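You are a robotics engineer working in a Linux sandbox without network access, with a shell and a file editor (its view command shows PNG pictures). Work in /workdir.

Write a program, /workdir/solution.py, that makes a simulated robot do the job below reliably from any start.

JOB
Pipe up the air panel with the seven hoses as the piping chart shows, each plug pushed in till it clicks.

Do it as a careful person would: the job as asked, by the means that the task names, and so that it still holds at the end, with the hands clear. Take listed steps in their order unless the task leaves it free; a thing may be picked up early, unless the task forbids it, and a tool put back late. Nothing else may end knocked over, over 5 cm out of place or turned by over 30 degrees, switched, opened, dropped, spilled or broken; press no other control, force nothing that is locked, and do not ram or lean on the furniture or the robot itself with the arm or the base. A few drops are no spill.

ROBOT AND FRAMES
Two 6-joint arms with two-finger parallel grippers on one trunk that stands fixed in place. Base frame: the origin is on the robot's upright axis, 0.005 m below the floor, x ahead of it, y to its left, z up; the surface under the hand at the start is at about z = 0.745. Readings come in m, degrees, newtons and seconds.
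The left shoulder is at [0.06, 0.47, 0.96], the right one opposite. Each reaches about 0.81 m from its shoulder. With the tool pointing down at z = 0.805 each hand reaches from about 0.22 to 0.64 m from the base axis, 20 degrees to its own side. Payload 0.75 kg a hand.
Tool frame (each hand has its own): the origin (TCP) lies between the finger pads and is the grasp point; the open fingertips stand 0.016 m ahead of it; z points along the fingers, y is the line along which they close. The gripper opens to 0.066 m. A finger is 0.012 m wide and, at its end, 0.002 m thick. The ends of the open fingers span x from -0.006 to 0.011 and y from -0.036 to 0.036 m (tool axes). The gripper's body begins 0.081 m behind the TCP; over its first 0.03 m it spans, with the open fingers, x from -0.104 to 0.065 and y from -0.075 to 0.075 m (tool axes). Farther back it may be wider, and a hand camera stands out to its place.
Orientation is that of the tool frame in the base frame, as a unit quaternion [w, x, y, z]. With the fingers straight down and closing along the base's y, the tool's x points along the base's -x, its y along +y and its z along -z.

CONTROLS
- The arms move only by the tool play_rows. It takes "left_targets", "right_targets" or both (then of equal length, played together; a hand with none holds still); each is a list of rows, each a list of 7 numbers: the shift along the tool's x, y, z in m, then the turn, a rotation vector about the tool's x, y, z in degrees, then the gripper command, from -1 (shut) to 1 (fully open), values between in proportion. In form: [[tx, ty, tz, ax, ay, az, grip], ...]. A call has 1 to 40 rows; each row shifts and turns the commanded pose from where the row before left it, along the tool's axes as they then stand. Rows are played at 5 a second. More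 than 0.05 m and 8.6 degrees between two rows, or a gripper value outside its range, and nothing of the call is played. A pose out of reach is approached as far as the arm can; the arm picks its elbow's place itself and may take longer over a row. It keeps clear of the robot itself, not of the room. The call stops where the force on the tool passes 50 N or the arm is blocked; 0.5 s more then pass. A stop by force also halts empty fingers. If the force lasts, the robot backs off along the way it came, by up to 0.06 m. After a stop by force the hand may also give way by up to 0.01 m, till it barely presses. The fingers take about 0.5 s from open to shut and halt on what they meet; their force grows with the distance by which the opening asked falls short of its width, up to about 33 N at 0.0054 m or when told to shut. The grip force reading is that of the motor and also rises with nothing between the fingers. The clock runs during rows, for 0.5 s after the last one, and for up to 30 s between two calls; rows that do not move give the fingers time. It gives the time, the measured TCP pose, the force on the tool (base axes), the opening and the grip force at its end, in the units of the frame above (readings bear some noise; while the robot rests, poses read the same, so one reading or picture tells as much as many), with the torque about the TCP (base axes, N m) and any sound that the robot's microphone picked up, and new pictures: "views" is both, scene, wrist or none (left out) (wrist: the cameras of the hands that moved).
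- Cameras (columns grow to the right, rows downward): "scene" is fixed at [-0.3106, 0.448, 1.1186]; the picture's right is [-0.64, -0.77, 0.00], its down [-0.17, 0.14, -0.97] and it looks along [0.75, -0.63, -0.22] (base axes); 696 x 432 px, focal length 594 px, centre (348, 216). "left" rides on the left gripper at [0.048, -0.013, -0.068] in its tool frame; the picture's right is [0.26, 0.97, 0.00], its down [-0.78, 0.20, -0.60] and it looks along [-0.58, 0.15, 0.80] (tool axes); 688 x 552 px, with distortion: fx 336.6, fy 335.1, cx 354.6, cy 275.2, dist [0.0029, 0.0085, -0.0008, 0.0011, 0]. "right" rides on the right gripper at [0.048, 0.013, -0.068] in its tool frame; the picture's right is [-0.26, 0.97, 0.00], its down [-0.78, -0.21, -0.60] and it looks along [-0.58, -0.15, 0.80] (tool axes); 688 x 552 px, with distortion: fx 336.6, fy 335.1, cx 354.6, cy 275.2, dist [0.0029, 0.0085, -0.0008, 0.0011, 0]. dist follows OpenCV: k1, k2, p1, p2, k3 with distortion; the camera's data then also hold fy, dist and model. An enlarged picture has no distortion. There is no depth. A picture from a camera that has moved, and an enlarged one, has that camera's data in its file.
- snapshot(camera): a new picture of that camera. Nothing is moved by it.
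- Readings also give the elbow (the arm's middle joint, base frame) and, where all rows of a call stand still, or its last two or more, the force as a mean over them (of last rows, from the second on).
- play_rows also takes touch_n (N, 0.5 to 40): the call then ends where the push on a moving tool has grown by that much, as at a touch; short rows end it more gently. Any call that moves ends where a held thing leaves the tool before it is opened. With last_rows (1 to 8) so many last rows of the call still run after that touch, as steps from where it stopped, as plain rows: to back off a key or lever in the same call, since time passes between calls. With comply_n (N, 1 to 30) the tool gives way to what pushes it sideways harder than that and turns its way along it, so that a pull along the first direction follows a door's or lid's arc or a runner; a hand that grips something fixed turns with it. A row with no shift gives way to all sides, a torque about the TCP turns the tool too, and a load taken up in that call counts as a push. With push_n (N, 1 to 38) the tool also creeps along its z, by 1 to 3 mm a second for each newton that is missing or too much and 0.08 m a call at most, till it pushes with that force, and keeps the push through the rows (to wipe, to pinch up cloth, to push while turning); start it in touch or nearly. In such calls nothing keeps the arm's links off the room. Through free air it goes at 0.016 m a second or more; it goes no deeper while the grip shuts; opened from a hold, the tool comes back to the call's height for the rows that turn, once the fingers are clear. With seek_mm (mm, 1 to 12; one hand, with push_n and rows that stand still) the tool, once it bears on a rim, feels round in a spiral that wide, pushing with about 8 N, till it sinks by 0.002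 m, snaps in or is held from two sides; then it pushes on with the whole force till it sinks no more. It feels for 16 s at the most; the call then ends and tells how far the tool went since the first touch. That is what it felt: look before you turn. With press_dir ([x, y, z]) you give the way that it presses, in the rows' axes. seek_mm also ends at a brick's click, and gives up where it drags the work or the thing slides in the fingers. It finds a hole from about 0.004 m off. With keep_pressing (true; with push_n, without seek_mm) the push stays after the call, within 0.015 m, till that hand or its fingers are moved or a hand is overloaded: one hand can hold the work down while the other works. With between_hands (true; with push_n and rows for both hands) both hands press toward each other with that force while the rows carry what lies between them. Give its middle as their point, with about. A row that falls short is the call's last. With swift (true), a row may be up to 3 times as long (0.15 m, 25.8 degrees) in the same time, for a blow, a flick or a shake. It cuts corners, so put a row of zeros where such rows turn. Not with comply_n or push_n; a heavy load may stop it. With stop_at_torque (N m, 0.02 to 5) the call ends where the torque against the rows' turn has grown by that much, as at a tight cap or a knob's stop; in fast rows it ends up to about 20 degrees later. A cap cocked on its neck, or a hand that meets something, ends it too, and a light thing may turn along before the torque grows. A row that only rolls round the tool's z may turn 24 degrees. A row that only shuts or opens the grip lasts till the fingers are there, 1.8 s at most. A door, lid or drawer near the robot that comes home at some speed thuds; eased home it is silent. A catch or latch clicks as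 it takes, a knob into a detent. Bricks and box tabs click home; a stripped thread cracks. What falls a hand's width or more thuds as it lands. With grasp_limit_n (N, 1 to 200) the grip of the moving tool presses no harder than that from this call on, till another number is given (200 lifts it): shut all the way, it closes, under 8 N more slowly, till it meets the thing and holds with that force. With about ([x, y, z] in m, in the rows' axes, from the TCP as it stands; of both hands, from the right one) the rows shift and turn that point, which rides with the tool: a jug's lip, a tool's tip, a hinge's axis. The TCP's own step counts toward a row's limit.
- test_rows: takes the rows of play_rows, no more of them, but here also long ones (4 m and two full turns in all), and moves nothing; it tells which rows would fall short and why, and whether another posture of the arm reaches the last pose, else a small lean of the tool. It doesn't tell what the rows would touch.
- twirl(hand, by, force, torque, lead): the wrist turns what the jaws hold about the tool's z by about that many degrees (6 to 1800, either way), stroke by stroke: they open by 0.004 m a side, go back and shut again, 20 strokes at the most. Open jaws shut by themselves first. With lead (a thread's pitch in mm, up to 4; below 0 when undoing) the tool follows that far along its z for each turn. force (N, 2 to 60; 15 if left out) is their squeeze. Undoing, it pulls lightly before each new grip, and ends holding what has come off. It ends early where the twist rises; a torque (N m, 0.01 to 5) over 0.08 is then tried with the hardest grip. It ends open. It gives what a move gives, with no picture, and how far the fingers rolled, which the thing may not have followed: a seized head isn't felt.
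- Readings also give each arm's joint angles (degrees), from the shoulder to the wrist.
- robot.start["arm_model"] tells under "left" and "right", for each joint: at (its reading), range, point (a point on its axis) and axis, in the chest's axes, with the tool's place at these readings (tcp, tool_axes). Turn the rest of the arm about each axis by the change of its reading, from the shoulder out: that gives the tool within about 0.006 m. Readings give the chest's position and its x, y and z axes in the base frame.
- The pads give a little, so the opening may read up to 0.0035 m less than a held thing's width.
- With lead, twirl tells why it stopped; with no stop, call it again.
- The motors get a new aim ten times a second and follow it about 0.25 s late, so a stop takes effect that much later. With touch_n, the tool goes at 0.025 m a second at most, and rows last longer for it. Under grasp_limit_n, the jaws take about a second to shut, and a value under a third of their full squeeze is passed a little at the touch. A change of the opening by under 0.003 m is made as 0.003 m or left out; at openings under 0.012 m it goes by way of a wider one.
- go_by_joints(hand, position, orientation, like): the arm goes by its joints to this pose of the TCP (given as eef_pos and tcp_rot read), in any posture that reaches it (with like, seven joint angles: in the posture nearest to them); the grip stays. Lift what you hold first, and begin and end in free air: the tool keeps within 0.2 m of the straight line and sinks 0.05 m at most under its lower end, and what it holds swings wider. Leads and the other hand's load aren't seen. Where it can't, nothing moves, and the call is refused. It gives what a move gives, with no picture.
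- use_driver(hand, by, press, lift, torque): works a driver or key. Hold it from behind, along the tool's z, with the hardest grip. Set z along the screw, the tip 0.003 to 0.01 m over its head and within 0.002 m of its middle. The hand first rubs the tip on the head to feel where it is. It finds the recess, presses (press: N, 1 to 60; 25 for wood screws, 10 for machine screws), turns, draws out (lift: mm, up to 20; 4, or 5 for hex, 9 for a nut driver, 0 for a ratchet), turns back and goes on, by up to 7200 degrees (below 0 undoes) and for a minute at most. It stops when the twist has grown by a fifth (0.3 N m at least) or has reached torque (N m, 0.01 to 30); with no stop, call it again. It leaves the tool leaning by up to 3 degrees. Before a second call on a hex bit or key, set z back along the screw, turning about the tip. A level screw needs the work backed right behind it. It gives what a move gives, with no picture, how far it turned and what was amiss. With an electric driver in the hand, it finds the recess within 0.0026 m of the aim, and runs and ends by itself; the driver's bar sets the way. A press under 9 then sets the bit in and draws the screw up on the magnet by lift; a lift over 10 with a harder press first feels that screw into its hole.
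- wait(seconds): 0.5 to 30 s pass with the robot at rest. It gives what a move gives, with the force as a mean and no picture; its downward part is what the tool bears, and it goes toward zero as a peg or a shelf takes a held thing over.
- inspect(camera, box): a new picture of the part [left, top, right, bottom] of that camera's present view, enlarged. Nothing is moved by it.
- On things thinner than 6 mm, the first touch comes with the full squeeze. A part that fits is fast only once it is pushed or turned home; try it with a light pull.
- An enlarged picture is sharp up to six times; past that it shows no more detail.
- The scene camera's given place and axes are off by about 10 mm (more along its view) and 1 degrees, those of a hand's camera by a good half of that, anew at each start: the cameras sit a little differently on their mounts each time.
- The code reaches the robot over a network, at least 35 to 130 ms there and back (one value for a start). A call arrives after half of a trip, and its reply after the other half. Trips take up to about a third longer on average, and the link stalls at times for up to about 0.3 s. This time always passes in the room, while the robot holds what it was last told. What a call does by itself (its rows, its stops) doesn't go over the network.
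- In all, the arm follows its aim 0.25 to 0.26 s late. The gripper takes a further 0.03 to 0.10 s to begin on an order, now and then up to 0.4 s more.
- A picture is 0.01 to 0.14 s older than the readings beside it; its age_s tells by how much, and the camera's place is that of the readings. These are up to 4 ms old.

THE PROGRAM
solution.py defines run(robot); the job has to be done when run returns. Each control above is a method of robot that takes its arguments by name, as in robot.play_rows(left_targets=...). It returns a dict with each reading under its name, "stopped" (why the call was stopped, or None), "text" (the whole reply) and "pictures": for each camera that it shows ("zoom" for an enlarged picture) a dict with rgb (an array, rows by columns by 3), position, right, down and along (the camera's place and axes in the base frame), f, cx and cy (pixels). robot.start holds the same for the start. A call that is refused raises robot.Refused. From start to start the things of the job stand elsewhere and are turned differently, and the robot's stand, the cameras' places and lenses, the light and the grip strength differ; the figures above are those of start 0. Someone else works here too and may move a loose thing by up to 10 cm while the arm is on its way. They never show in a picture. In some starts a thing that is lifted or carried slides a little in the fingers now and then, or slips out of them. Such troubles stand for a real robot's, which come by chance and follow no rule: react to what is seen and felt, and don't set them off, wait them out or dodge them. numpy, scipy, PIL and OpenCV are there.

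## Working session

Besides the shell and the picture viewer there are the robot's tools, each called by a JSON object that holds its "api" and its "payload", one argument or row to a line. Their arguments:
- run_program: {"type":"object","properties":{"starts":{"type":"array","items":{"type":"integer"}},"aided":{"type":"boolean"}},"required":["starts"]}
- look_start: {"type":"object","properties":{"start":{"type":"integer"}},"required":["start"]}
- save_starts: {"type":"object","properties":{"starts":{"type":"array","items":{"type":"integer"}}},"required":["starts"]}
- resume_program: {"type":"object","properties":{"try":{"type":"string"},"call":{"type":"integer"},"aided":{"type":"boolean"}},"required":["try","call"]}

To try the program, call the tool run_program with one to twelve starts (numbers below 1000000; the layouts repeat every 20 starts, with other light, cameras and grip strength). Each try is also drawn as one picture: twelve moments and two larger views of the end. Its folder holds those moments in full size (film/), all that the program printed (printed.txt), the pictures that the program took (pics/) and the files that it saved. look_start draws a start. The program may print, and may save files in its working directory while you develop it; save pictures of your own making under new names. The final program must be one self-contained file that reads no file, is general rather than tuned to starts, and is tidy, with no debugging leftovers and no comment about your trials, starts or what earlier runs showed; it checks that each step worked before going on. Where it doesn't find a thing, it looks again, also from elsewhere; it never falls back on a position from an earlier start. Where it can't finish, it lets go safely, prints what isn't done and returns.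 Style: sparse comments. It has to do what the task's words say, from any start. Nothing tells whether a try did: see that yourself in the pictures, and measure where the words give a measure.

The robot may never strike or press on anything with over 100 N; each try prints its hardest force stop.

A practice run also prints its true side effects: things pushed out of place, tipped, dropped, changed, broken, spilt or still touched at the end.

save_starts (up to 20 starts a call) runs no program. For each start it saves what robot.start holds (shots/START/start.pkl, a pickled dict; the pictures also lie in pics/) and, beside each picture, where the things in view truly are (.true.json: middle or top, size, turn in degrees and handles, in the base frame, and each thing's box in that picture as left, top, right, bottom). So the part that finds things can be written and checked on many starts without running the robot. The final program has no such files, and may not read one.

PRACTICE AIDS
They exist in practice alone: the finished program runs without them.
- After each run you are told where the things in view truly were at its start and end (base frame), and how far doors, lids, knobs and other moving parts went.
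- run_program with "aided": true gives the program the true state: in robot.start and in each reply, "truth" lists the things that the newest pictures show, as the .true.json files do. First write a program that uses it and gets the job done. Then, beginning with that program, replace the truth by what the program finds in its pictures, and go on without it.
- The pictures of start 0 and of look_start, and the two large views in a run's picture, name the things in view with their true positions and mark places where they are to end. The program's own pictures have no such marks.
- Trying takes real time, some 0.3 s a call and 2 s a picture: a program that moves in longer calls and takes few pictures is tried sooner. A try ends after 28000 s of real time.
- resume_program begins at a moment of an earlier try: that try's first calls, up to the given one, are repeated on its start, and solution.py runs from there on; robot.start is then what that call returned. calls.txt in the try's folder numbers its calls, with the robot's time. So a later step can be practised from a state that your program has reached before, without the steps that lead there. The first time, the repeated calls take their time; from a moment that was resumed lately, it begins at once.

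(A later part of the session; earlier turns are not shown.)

View /workdir/tmp/a.png

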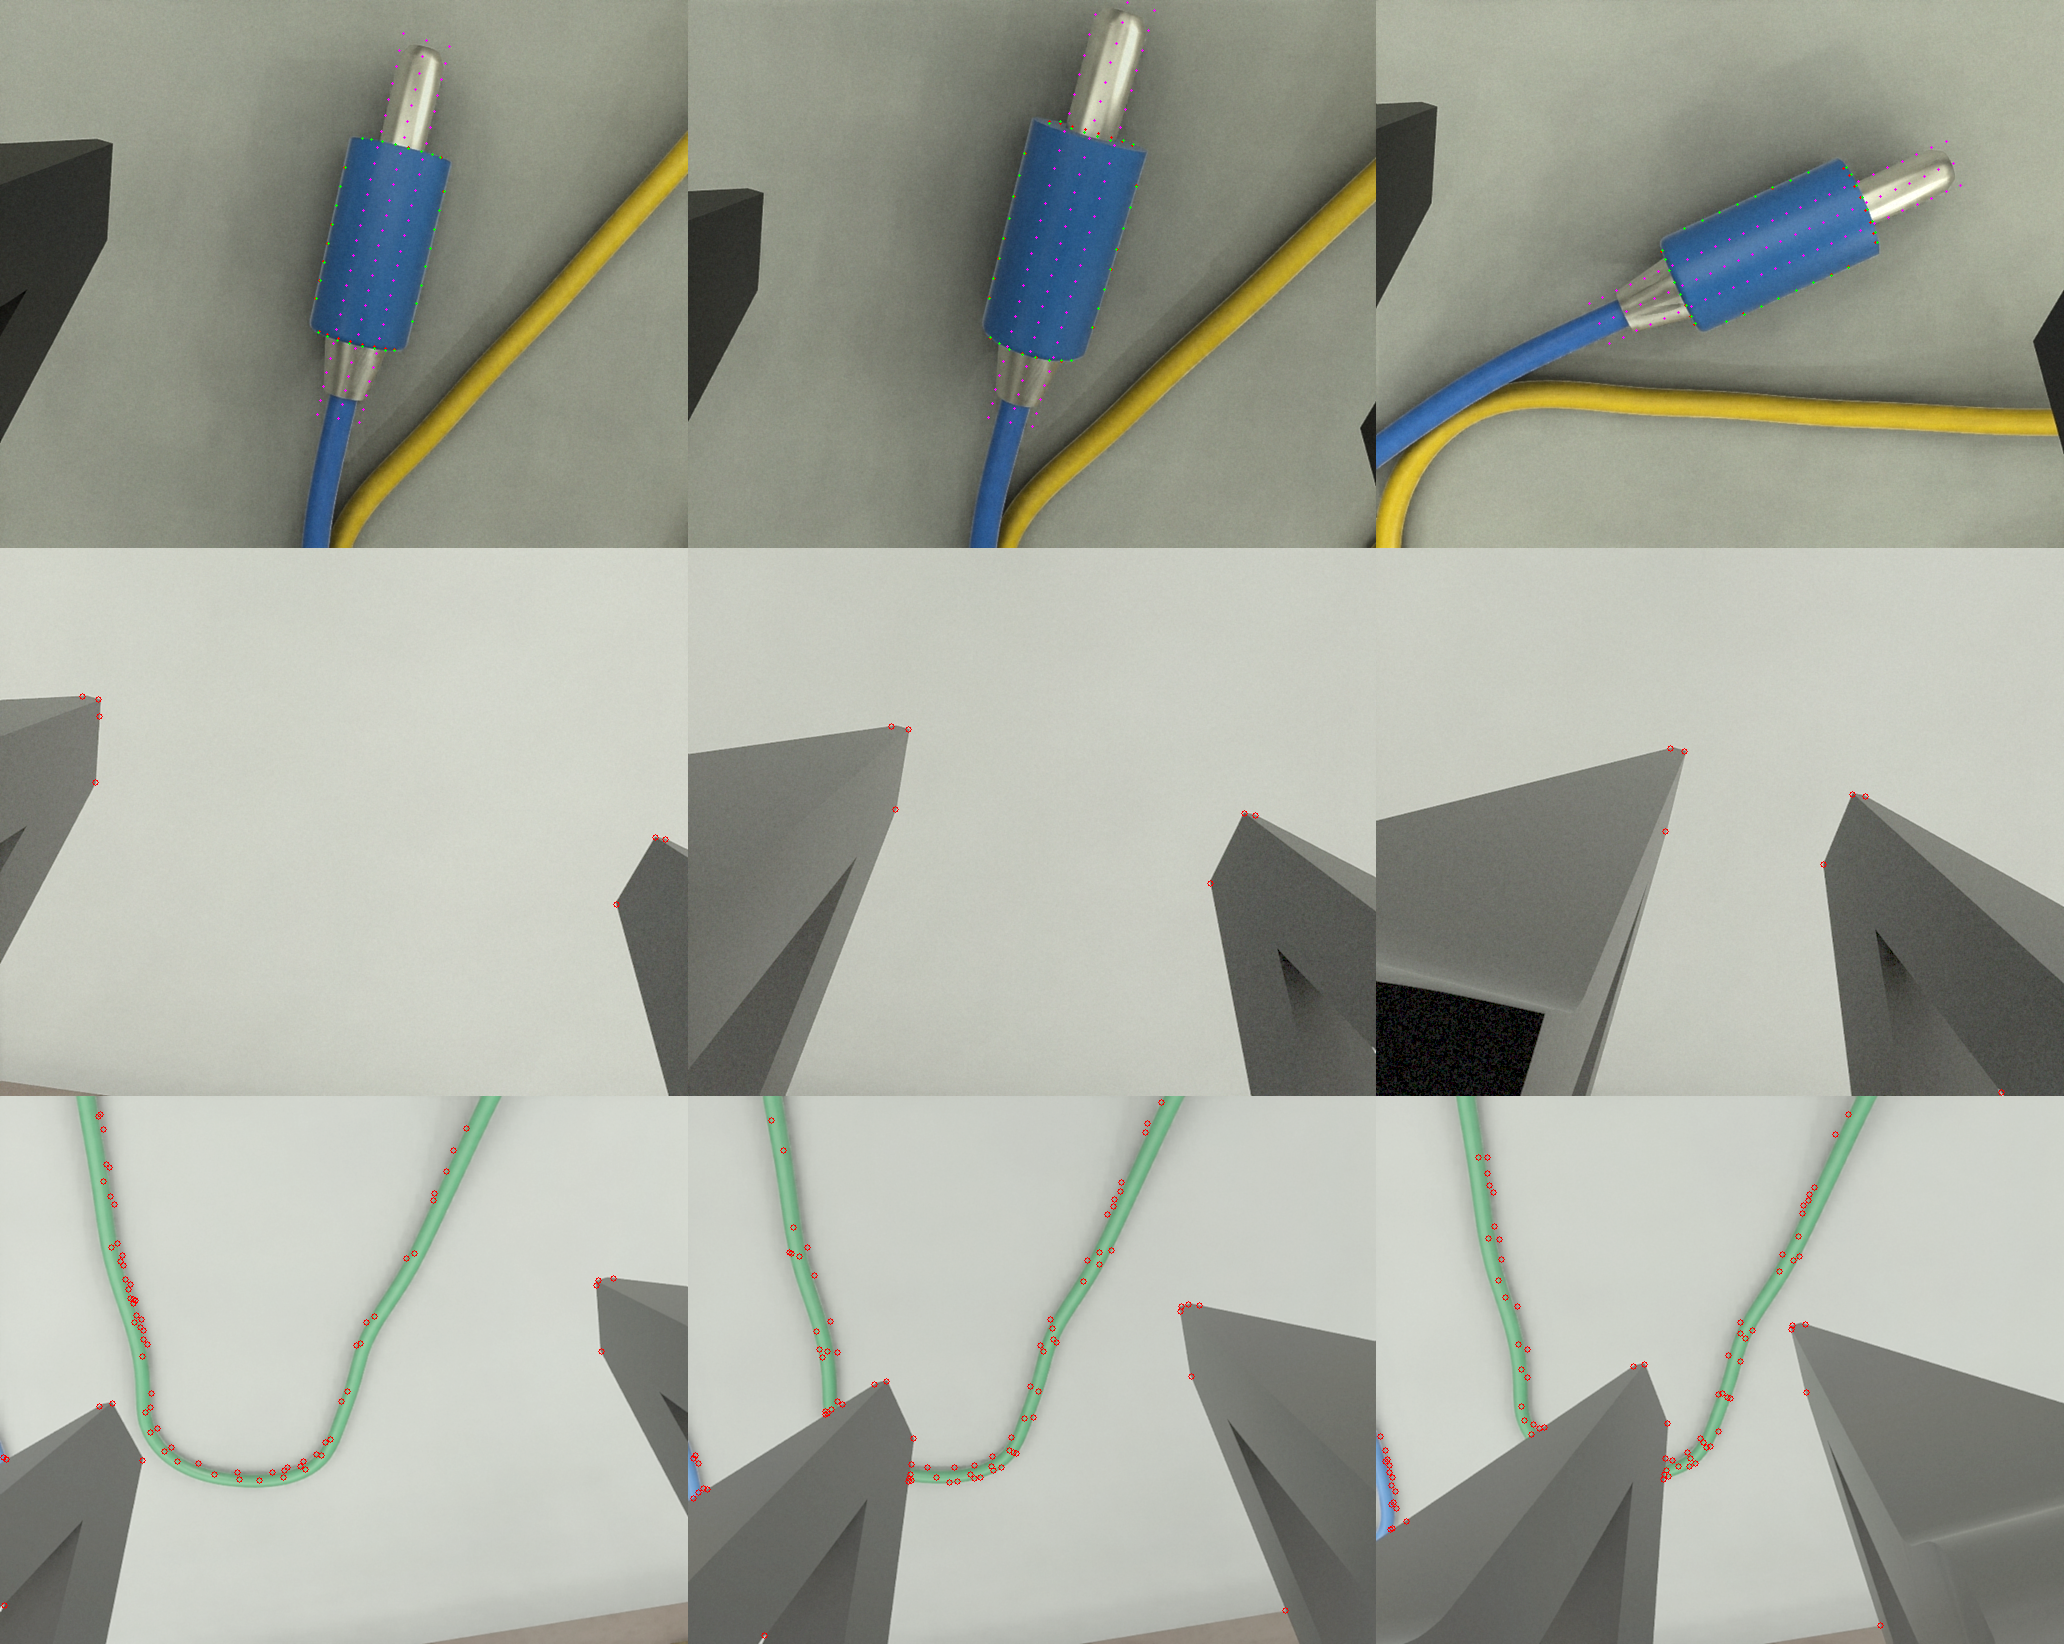

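```bash
cd /workdir && ls && cat kin.py && cat devlib.py && cat vis0.py
```

```text
__pycache__
an1.py
an2.py
an3.py
an4.py
an5.py
an6.py
an7.py
an8.py
an9.py
devlib.py
kin.py
mont.py
pics
runs
shots
solution.py
start0
tmp
vis0.py
import numpy as np
from scipy.spatial.transform import Rotation as Rot
J6=[0,1,3,4,5,6]
def rodr(w):
    a=np.linalg.norm(w)
    K=np.array([[0,-w[2],w[1]],[w[2],0,-w[0]],[-w[1],w[0],0]])
    if a<1e-9: return np.eye(3)+K
    return np.eye(3)+np.sin(a)/a*K+(1-np.cos(a))/a**2*K@K
def logr(R): return Rot.from_matrix(R).as_rotvec()
def pose(r,h):
    q=r[h+'_tcp_rot']
    return np.array(r[h+'_eef_pos']), Rot.from_quat([*q[1:],q[0]]).as_matrix()
class Kin:
    def __init__(s,start,h):
        m=start['arm_model'][h]; c=np.array(start['chest position']).round(3)
        s.at=np.radians(m['at'])[J6]; s.rng=np.radians(m['range'])[J6]
        s.pt=np.array(m['point'])[J6]+c; a=np.array(m['axis'])[J6]; s.ax=a/np.linalg.norm(a,axis=1)[:,None]
        s.p0=np.array(m['tcp'])+c
        s.R0=Rot.from_matrix(np.array(m['tool_axes']).T).as_matrix()
    def fk(s,q,full=False):
        R=np.eye(3);t=np.zeros(3);A=[];P=[]
        for i in range(6):
            A.append(R@s.ax[i]);P.append(R@s.pt[i]+t)
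            Ri=rodr(s.ax[i]*(q[i]-s.at[i]))
            t=t+R@(s.pt[i]-Ri@s.pt[i]);R=R@Ri
        p=R@s.p0+t;R=R@s.R0
        if not full: return p,R
        A=np.array(A);P=np.array(P)
        return p,R,np.vstack([np.cross(A,p-P).T,A.T]),A,P
    def ik(s,p,R,q):
        q=q.copy()
        for _ in range(50):
            p1,R1,J,_,_=s.fk(q,True)
            e=np.r_[p-p1,logr(R@R1.T)]
            if np.abs(e).max()<1e-7: break
            d=np.linalg.solve(J.T@J+1e-6*np.eye(6),J.T@e)
            q+=d*min(1,0.3/np.abs(d).max())
        return q
import numpy as np, pickle, time, os, sys
sys.path.insert(0,'/workdir')
from kin import *
DOWN=np.diag([-1.,1,-1])
FLIP=np.diag([-1.,-1,1])
def ori(yaw=0,pitch=0,roll=0,flip=True):
    R=Rot.from_euler('ZXY',[yaw,roll,-pitch],degrees=True).as_matrix()@DOWN
    return R@FLIP if flip else R
class Rob:
    def __init__(s,robot):
        s.robot=robot;s.r=robot.start;s.log=[('start',{},robot.start)]
        s.K={h:Kin(robot.start,h) for h in ('left','right')} if 'arm_model' in robot.start else None
        s.cmd={h:pose(s.r,h) for h in ('left','right')}
        s.g={'left':1,'right':1}
    def call(s,name,**k):
        r=getattr(s.robot,name)(**k)
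        s.log.append((name,k,r))
        if 'left_eef_pos' in r: s.r=r
        return r
    def q(s,h):
        return s.K[h].ik(*pose(s.r,h),np.radians(s.r[h+'_joint angles'])[J6])
    def solve(s,h,p,R):
        K=s.K[h];best=None
        for q6 in (-2,0,2):
            sg=1 if h=='right' else -1
            d=np.array(p)-K.pt[1]
            q=K.ik(np.array(p),R,np.array([sg*np.arctan2(d[1],d[0]),0.4,1.5,0,1.0,q6]))
            q=(q+np.pi)%(2*np.pi)-np.pi
            p1,R1=K.fk(q)
            if np.linalg.norm(p1-p)<1e-4 and np.linalg.norm(logr(R1@R.T))<1e-3 and (q>K.rng[:,0]+.03).all() and (q<K.rng[:,1]-.03).all() and q[4]>0.1 and q[2]>0.4 and abs(q[3])<1.6: return q
        return None
    def rows(s,h,poses,g):
        p,R=s.cmd[h];out=[]
        for p1,R1 in poses:
            out.append([*map(float,R.T@(p1-p)),*map(float,np.degrees(logr(R.T@R1))),g]);p,R=p1,R1
        s.cmd[h]=(p,R)
        return out
    def play(s,h,poses,g=None,**k):
        if g is not None: s.g[h]=g
        rows=s.rows(h,poses,s.g[h])
        while len(rows)>40:
            s.call('play_rows',**{h+'_targets':rows[:40]});rows=rows[40:]
        r=s.call('play_rows',**{h+'_targets':rows},**k)
        if r['stopped']: print('STOPPED',r['stopped']); s.cmd[h]=pose(r,h)
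        return r
    def goj(s,h,p,R,g=None,hold=2,**k):
        q1=s.solve(h,p,R)
        if q1 is None: print('unreachable',h,p); return None
        K=s.K[h];q0=K.ik(*s.cmd[h],s.q(h))
        for n in range(1,200):
            ps=[K.fk(q0+(q1-q0)*i/n) for i in range(n+1)]
            if all(np.linalg.norm(a[0]-b[0])<.04 and np.linalg.norm(logr(a[1].T@b[1]))<.145 for a,b in zip(ps,ps[1:])): break
        return s.play(h,ps[1:]+[ps[-1]]*hold,g,**k)
    def go(s,h,p,R,g=None,hold=2,step=0.03,**k):
        p0,R0=s.cmd[h];w=logr(R0.T@R);p=np.array(p)
        n=int(max(1,np.ceil(np.linalg.norm(p-p0)/step),np.ceil(np.linalg.norm(w)/.13)))
        ps=[(p0+(p-p0)*i/n,R0@rodr(w*i/n)) for i in range(1,n+1)]
        return s.play(h,ps+[ps[-1]]*hold,g,**k)
    def save(s): pickle.dump(s.log,open('log.pkl','wb'))
import numpy as np,cv2
from scipy import ndimage as ndi
def Kmat(p): return np.array([[p['f'],0,p['cx']],[0,p.get('fy',p['f']),p['cy']],[0,0,1.]])
def undist(p,uv):
    uv=np.asarray(uv,float).reshape(-1,1,2)
    return cv2.undistortPoints(uv,Kmat(p),np.asarray(p.get('dist',np.zeros(5)),float)).reshape(-1,2)
def camR(p):
    from scipy.spatial.transform import Rotation as Rot
    return Rot.from_matrix(np.array([p['right'],p['down'],p['along']]).T).as_matrix()
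def yellowness(rgb):
    f=rgb.astype(np.float32)
    return np.minimum(f[...,0],f[...,1])-f[...,2]
def quads(rgb):
    f=cv2.GaussianBlur(rgb.astype(np.float32),(0,0),0.7)
    Y=np.minimum(f[...,0],f[...,1])-f[...,2]
    m=((Y>35)&(Y>0.28*f.max(2))).astype(np.uint8)
    out=[]
    H,W=m.shape
    for c in cv2.findContours(m,cv2.RETR_EXTERNAL,cv2.CHAIN_APPROX_NONE)[0]:
        hull=cv2.convexHull(c);A=cv2.contourArea(hull)
        if A<150 or cv2.contourArea(c)<0.55*A: continue
        q=cv2.approxPolyN(hull,4,ensure_convex=True).reshape(-1,2).astype(float)
        if len(q)!=4 or cv2.contourArea(q.astype(np.float32))>1.15*A: continue
        if q.min()<3 or q[:,0].max()>W-4 or q[:,1].max()>H-4: continue
        cen=q.mean(0)
        mm=np.zeros_like(m);cv2.fillConvexPoly(mm,(cen+(q-cen)*0.8).round().astype(np.int32),1)
        g=f[...,1][mm>0]
        if np.percentile(g,4)>0.72*np.percentile(g,70): continue
        ok=True
        for it in range(2):
            L=[]
            for i in range(4):
                a,b=q[i],q[(i+1)%4];d=b-a;l=np.linalg.norm(d);d/=l;n=np.array([d[1],-d[0]])
                if n@(a-cen)<0:n=-n
                ts=np.linspace(min(2.5,l*.25),l-min(2.5,l*.25),max(4,int(l/1.5)));ss=np.arange(-3,3.01,.25)
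                P=a+ts[:,None,None]*d+ss[None,:,None]*n
                v=ndi.map_coordinates(Y,[P[...,1],P[...,0]],order=1)
                gr=-np.gradient(v,axis=1);gr=np.maximum(gr-0.5*gr.max(1,keepdims=True),0)+1e-9
                e=(gr*ss).sum(1)/gr.sum(1)
                w=np.ones(len(ts))
                for _ in range(4):
                    co=np.polyfit(ts,e,1,w=w);res=e-np.polyval(co,ts);w=1/np.sqrt(1+(res/.25)**2)
                if np.median(abs(res))>0.3: ok=False
                p0=a+co[1]*n;p1=b+np.polyval(co,l)*n
                L.append(np.cross([*p0,1],[*p1,1]))
            q=np.array([np.cross(L[i-1],L[i]) for i in range(4)]);q=q[:,:2]/q[:,2:]
        if ok: out.append(q)
    return out
```

```bash
cd /workdir && cat solution.py && cat an6.py && cat an8.py
```

```text
import sys; sys.path.insert(0,'/workdir')
from devlib import *
from vis0 import camR
LY=np.array([4.3,-52,-89.7,-127.5,-176.8,-214.8,-267.3,-305.5,-365.9,-404.3,-442.6,-480.9,-536,-634.7])/1000
def run(robot):
    b=Rob(robot)
    Rp=rodr([0,0,np.radians(-1.1)]);tp=np.array([.528,.1595,.789])
    def zoom(h,X,z):
        p=b.r['pictures'][h];v=(X-p['position'])@camR(p);u=v[:2]/v[2]*p['f']+[p['cx'],p['cy']]
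        w=np.array([344,276])/z;u=np.clip(u,w,np.array([688,552])-w)
        b.call('inspect',camera=h,box=[int(a) for a in (*(u-w),*(u+w))])
    for h,sg,ids in (('left',1,range(0,5)),('right',-1,range(4,14))):
        b.goj(h,[0.38,sg*.25,0.95],ori(0,10,0,False))
        for i in ids:
            X=tp+Rp@np.array([-.018,LY[i],-.02])*1.044
            if b.goj(h,X+[-.06,0,.05],ori(0,15,0,False),views='wrist'): zoom(h,X,2)
        b.goj(h,[0.42,sg*.2,0.95],ori(0,10,0,False))
        b.goj(h,[0.45,sg*.2,0.95],ori(0,20))
        for i in ids:
            X=tp+Rp@np.array([-.018,LY[i],-.02])*1.044
            if b.goj(h,X+[-.025,0,.035],ori(0,28),views='wrist'): zoom(h,X+[.012,0,.01],2)
            if b.goj(h,X+[-.025,0.02*(-1)**i,.06],ori(0,25,20*(-1)**i),views='wrist'): zoom(h,X+[.012,0,.01],2)
        if h=='left':
            for p,R in (([.40,.137,.80],ori(8,25)),([.40,.137,.785],ori(8,10)),([.40,.137,.79],ori(60,20))):
                b.goj(h,p,R,views='wrist');zoom(h,np.array([.406,.137,.752]),2.5)
        b.goj(h,[0.36,sg*.3,0.85],ori(0,0))
        for g in (1,0.2,-0.4):
            b.go(h,*b.cmd[h],g=g,hold=4,views='wrist')
            b.call('inspect',camera=h,box=[200,100,520,356] if h=='left' else [190,100,510,356])
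        b.goj(h,[0.40,sg*0.4,1.0],ori(0,0),g=1)
    b.goj('left',[0.36,0.08,0.83],ori(0,0))
    for y in (-60,-90,-120):
        if b.goj('right',[0.36-0.15*np.cos(np.radians(y)),0.08+0.15*np.sin(np.radians(y)),0.9],ori(-y,20,0,False),views='both'): zoom('right',np.array([.36,.08,.85]),2.5)
    b.save()
import pickle,sys,numpy as np,json
from kin import *
from vis0 import *
from scipy.optimize import least_squares
np.set_printoptions(suppress=True,linewidth=220,precision=2)
CO=np.array([[1,1],[1,-1],[-1,-1],[-1,1]])*.5
LY=np.array([4.3,-52,-89.7,-127.5,-176.8,-214.8,-267.3,-305.5,-365.9,-404.3,-442.6,-480.9,-536,-634.7])/1000
LZ=np.array([5.7,0,0,0,0,0,0,0,1.9,1.9,1.9,1.9,8,8])/1000
G=np.array([0,1,1,1,2,2,2,2,3,3,3,3,4,4])
def model(m):
    z=np.array([m[14],0,m[15],m[16],m[17]])[G]
    return np.c_[0*LY,m[:14],z][:,None,:]+np.c_[CO*m[18:20],np.zeros(4)]
def gtorque(K,q):
    p,R,J,A,Pt=K.fk(q,True)
    ms=[(0.8,1,Pt[1]+.65*(Pt[2]-Pt[1])),(.73,2,Pt[2]+.6*(Pt[4]-Pt[2])),(.8,5,p+R@[-.008,0,-.11])]
    return np.array([sum(A[j]@np.cross(c-Pt[j],[0,0,-9.81*m]) for m,l,c in ms if l>=j) for j in range(6)])
m0=np.r_[LY,.0057,0,.0019,.008,.01227,.02837]
s0=pickle.load(open(f'shots/0/start.pkl','rb'))
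K={h:Kin(s0,h) for h in ('left','right')}
M={}
for h in K:
    p=s0['pictures'][h];M[h]=(K[h].R0.T@(p['position']-K[h].p0),K[h].R0.T@camR(p))
vs=[]
for run in ('004','005'):
    log=pickle.load(open(f'runs/{run}_start0/log.pkl','rb'))
    for name,k,r in log:
        if 'left_eef_pos' in r: last=r
        for h,p in r['pictures'].items():
            zoom=h=='zoom'
            if zoom: h=k['camera']
            if h=='scene': continue
            R=camR(p)@M[h][1].T;t=p['position']-R@M[h][0]
            q=K[h].ik(t,R,np.radians(last[h+'_joint angles'])[J6])
            vs.append(dict(h=h,p=p,q=q,tau=gtorque(K[h],q),Q=quads(p['rgb']),zoom=zoom,run=run,w=last[h+'_gripper_width']))
NA=22
def campose(x,v):
    h=v['h'];a=x[5:5+NA] if h=='left' else x[5+NA:5+2*NA]
    p,R=K[h].fk(v['q']+a[:6]+a[6:12]*v['tau'])
    return p+R@(M[h][0]+a[12:15]),R@rodr(a[15:18])@M[h][1],a
def world(x,P): return (P*x[4])@rodr([0,0,x[3]]).T+x[:3]
def res(x):
    PW=world(x,model(x[5+2*NA:]));out=[]
    for v in vs:
        if not len(v['ids']): continue
        c,Rc,a=campose(x,v)
        X=(PW[v['ids']]-c)@Rc;n=X[...,:2]/X[...,2:]*(1+a[18])+a[19:21]
        u=np.roll(n,1,1)-n;b=np.roll(n,-1,1)-n
        n=n-(u/np.linalg.norm(u,axis=-1,keepdims=True)+b/np.linalg.norm(b,axis=-1,keepdims=True))*a[21]/v['p']['f']
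        e=(n-v['n'])*336;mean=e.mean((0,1))
        out.append(((e-mean)*(3 if v['zoom'] else 1.5)+mean*.4).ravel());v['e']=e
    return out
d=np.radians
x=np.r_[.52895,.15919,.79057,d(-1.24),1.0447, d([0.02,0.16,-0.63,1.73,-1.19,-1.23]),d([0,-.02,.15,-.4,-.36,.5]),-.00863,-.003,.008,d([-.27,.39,.17]),0,0,0,.2, d([-1.35,-.15,.16,1.51,2.14,-2.51]),np.zeros(6),.00304,-.0002,-.0026,d([.22,.1,-.22]),0,0,0,.13,m0]
sig=np.r_[[.04]*6,[.01]*3,[.02]*3,[.006]*3,[.012]*3,.02,.01,.01,.3]
for it in range(2):
    PW=world(x,model(x[5+2*NA:]))
    for v in vs:
        c,Rc,a=campose(x,v);X=(PW-c)@Rc;n=X[...,:2]/X[...,2:];ids=[];N=[]
        for q in v['Q']:
            u=undist(v['p'],q);i=np.argmin(np.linalg.norm(n.mean(1)-u.mean(0),axis=1))
            u=u[np.linalg.norm((n[i]-n[i].mean(0))[:,None]-(u-u.mean(0)),axis=2).argmin(1)]
            e=(u-n[i])*336
            if abs(e.mean(0)).max()<10 and abs(e-e.mean(0)).max()<(2 if it==0 else 1): ids.append(i);N.append(u)
        v['ids']=np.array(ids,int);v['n']=np.array(N)
    def f(x):
        m=x[5+2*NA:]
        return np.r_[np.concatenate(res(x)),x[5:5+2*NA]/np.r_[sig,sig],(m[1]+.052)*1e6,(x[4]-1.044)*1e5]
    x=least_squares(f,x,x_scale=np.r_[[.01]*5,sig,sig,[.001]*20],max_nfev=8,loss='soft_l1').x
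    r=res(x)
    print('panel',x[:3]*1000,np.degrees(x[3]),x[4],np.sqrt(np.mean(np.concatenate(r)**2)),len(r))
    for a in x[5:5+2*NA].reshape(2,-1):
        print(' off',np.degrees(a[:6]),'comp',np.degrees(a[6:12]),'cam',a[12:15]*1000,np.degrees(a[15:18]),'intr',a[18:22]*[100,336,336,1])
    print(x[5+2*NA:]*1000,np.diff(x[5+2*NA:][:14])*1000)
print(np.array([np.r_[v['zoom'],v['e'].mean((0,1)),v['e'].std((0,1))] for v in vs if len(v['ids']) and v['run']=='005'][:40]).T)
for v in vs: v['c'],v['R'],v['a']=campose(x,v)
pickle.dump((vs,x,M),open('tmp/cal0.pkl','wb'))
import pickle,sys,numpy as np,copy,mont
from kin import *
from vis0 import *
from scipy.optimize import least_squares
np.set_printoptions(suppress=True,linewidth=220,precision=2)
vs,x0,M=pickle.load(open('tmp/cal0.pkl','rb'))
CO=np.array([[1,1],[1,-1],[-1,-1],[-1,1]])*.5
G=np.array([0,1,1,1,2,2,2,2,3,3,3,3,4,4]);m=x0[49:];S=x0[4]
P=np.c_[np.zeros(14),m[:14],np.array([m[14],0,m[15],m[16],m[17]])[G]][:,None,:]+np.c_[CO*(m[18:20]+.00005),np.zeros(4)]
Rp=rodr([0,0,x0[3]])
Z=[v for v in vs if v['zoom']]
for v in Z:
    c=Rp.T@(v['c']-x0[:3])/S;R=Rp.T@v['R']
    if len(v['ids']):
        def f(y):
            X=(P[v['ids']]-c-y[:3])@(R@rodr(y[3:]));return np.r_[((X[...,:2]/X[...,2:]-v['n'])*v['p']['f']/.2).ravel(),y[:3]/.0004,y[3:]/.0015]
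        y=least_squares(f,np.zeros(6),x_scale=.001).x;c=c+y[:3];R=R@rodr(y[3:])
    v['pc'],v['pR']=c,R
def proj(v,X):
    X=(X-v['pc'])@v['pR'];return X[...,:2]/X[...,2:]*v['p']['f']+[v['p']['cx'],v['p']['cy']]
def cyl(c,a,r,t0,t1,eye,n=8,bev=0):
    d=eye-c;al=d@a;d=d-al*a;D=np.linalg.norm(d);u=d/D;w=np.cross(a,u)
    cs=r/D;sn=np.sqrt(1-cs*cs);pts=[];nr=[]
    for s in (1,-1):
        e=cs*u+s*sn*w
        for t in np.linspace(t0+.15*(t1-t0),t1-.15*(t1-t0),n): pts.append(c+a*t+r*e);nr.append(e)
    for t,s in ((t0,-1),(t1,1)):
        far=(al-t)*s>0
        for ph in np.linspace(-.9,.9,n):
            e=np.cos(ph)*u*(-1 if far else 1)+np.sin(ph)*w
            pts.append(c+a*t+(r-bev)*e);nr.append(a*s+e*.0*(1 if far else -1)) if abs(al-t)<D*.3 else nr.append(a*s*(0 if far else 1)+e*(1 if far else 0))
    return np.array(pts),np.array(nr)
def edges(F,uv,n,L):
    ss=np.arange(-L,L+.01,.5);Q=uv[:,None]+ss[None,:,None]*n[:,None]
    val=ndi.map_coordinates(F,[Q[...,1],Q[...,0]],order=1,mode='nearest')
    g=-np.gradient(val,axis=1);k=g.argmax(1);pk=g.max(1)
    w=np.maximum(g-.5*pk[:,None],0)*(abs(ss-ss[k][:,None])<3)+1e-9
    return uv+((w*ss).sum(1)/w.sum(1))[:,None]*n,pk
def fit(model,x,views,feat,Ls,sig):
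    for L in Ls:
        obs=[]
        for v in views:
            p,n=model(x,v);uv=proj(v,p);nn=proj(v,p+n*1e-4)-uv;nn/=np.linalg.norm(nn,axis=1)[:,None]
            e,pk=edges(feat(v),uv,nn,L);obs.append((e,nn,(pk>1.0)&(uv>3).all(1)&(uv<[684,544]).all(1)))
        f=lambda y:np.concatenate([(((proj(v,model(y,v)[0])-e)*nn).sum(1))[ok] for v,(e,nn,ok) in zip(views,obs)])
        x=least_squares(f,x,x_scale=sig,loss='cauchy',f_scale=max(.5,L/8)).x
    return x,np.median(abs(f(x))),obs
def blue(v):
    if 'B' not in v:
        f=cv2.GaussianBlur(v['p']['rgb'].astype(np.float32),(0,0),1.0);v['B']=f[...,2]-f[...,0]
    return v['B']
ims=[]
def draw(v,model,x,o):
    im=v['p']['rgb'][...,::-1].copy()
    for u in proj(v,model(x,v)[0]): cv2.circle(im,tuple(u.round().astype(int)),1,(0,0,255),-1)
    for u in o[0][o[2]]: cv2.circle(im,tuple(u.round().astype(int)),1,(0,255,0),-1)
    ims.append(im)
if __name__=='__main__':
  for i in range(14):
    X=np.array([-.018,m[i],-.018])
    V=[v for v in Z if i in v['ids'] and (abs(proj(v,X)-[344,274])<[250,200]).all() and v['pc'][0]>-.06]
    def model(x,v):
        p,n=cyl(np.array(x[:3]),np.array([1.,0,0]),x[3],0,.0036,v['pc'],bev=.0004);return p[:24],n[:24]
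    x,e,obs=fit(model,np.r_[-.021,m[i],-.018,.006],V,blue,(30,15,6,3),.001)
    print(i,len(V),x*1000,round(e,2),'dy',round((x[1]-m[i])*1000,2))
    if i in (0,2,9,12): draw(V[0],model,x,obs[0]);draw(V[1],model,x,obs[1])
  V=Z[14:17]
  def model(x,v): return cyl(np.array(x[:3]),np.array([np.cos(x[3]),np.sin(x[3]),0]),x[4],-x[5]/2,x[5]/2,v['pc'],bev=.0002)
  c=Rp.T@(np.array([.406,.137,.752])-x0[:3])/S
  x,e,obs=fit(model,np.r_[c,np.radians(9),.0066,.024],V,blue,(40,20,6,3),.001)
  print('plug',x*1000,e,Rp@x[:3]*S+x0[:3])
  a=np.array([np.cos(x[3]),np.sin(x[3]),0])
  for v,o in zip(V,obs):
    draw(v,model,x,o)
    for t in np.arange(-.024,.0261,.002):
        for s in (-.0025,0,.0025): cv2.circle(ims[-1],tuple(proj(v,x[:3]+a*t+s*np.cross(a,[0,0,1])).round().astype(int)),1,(255,0,255),-1)
  mont.mont(ims[:4]+ims[-3:]+ims[4:6],'tmp/a.png',3)
```

View /workdir/start0/pics/000_scene.png

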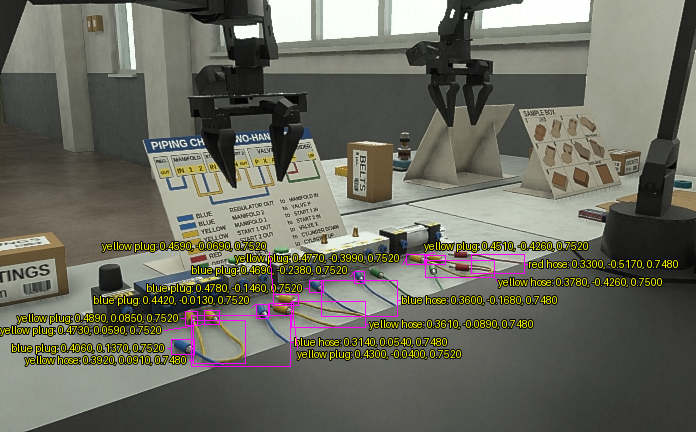

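```bash
cd /workdir && ls runs/004_start0/pics | head -80 | tr '\n' ' '; ls tmp; cat mont.py; ls runs
```

```text
000_left.json 000_left.png 000_right.json 000_right.png 000_scene.json 000_scene.png 001_left.json 001_left.png 003_left.json 003_left.png 004_left.json 004_left.png 005_left.json 005_left.png 007_left.json 007_left.png 008_left.json 008_left.png 009_left.json 009_left.png 010_left.json 010_left.png 012_left.json 012_left.png 013_left.json 013_left.png 014_left.json 014_left.png 016_left.json 016_left.png 017_left.json 017_left.png 018_left.json 018_left.png 020_left.json 020_left.png 021_left.json 021_left.png 022_left.json 022_left.png 024_left.json 024_left.png 025_left.json 025_left.png 027_left.json 027_left.png 028_left.json 028_left.png 029_left.json 029_left.png 031_left.json 031_left.png 032_left.json 032_left.png 033_left.json 033_left.png 035_left.json 035_left.png 036_left.json 036_left.png 037_left.json 037_left.png 039_left.json 039_left.png 040_left.json 040_left.png 041_left.json 041_left.png 043_left.json 043_left.png 044_left.json 044_left.png 045_left.json 045_left.png 047_right.json 047_right.png 049_right.json 049_right.png 050_right.json 050_right.png V0.pkl
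V10.pkl
V13.pkl
V3.pkl
a.png
b.png
ba.pkl
cal0.pkl
m0.png
m1.png
m2.png
m3.png
m4.png
top0.png
top10.png
top13.png
top3.png
import sys,cv2,numpy as np
def mont(ims,out,cols=3,w=None):
    ims=[cv2.imread(i) if isinstance(i,str) else i for i in ims]
    if w: ims=[cv2.resize(i,(w,int(i.shape[0]*w/i.shape[1])),interpolation=cv2.INTER_AREA) for i in ims]
    H=max(i.shape[0] for i in ims);W=max(i.shape[1] for i in ims)
    n=(len(ims)+cols-1)//cols
    M=np.zeros((n*H,cols*W,3),np.uint8)
    for k,i in enumerate(ims):
        M[k//cols*H:k//cols*H+i.shape[0],k%cols*W:k%cols*W+i.shape[1]]=i
    cv2.imwrite(out,M)
if __name__=='__main__':
    mont(sys.argv[4:],sys.argv[1],int(sys.argv[2]),int(sys.argv[3]) or None)
002_start1
003_start0
004_start0
004_start10
004_start13
004_start3
005_start0
```

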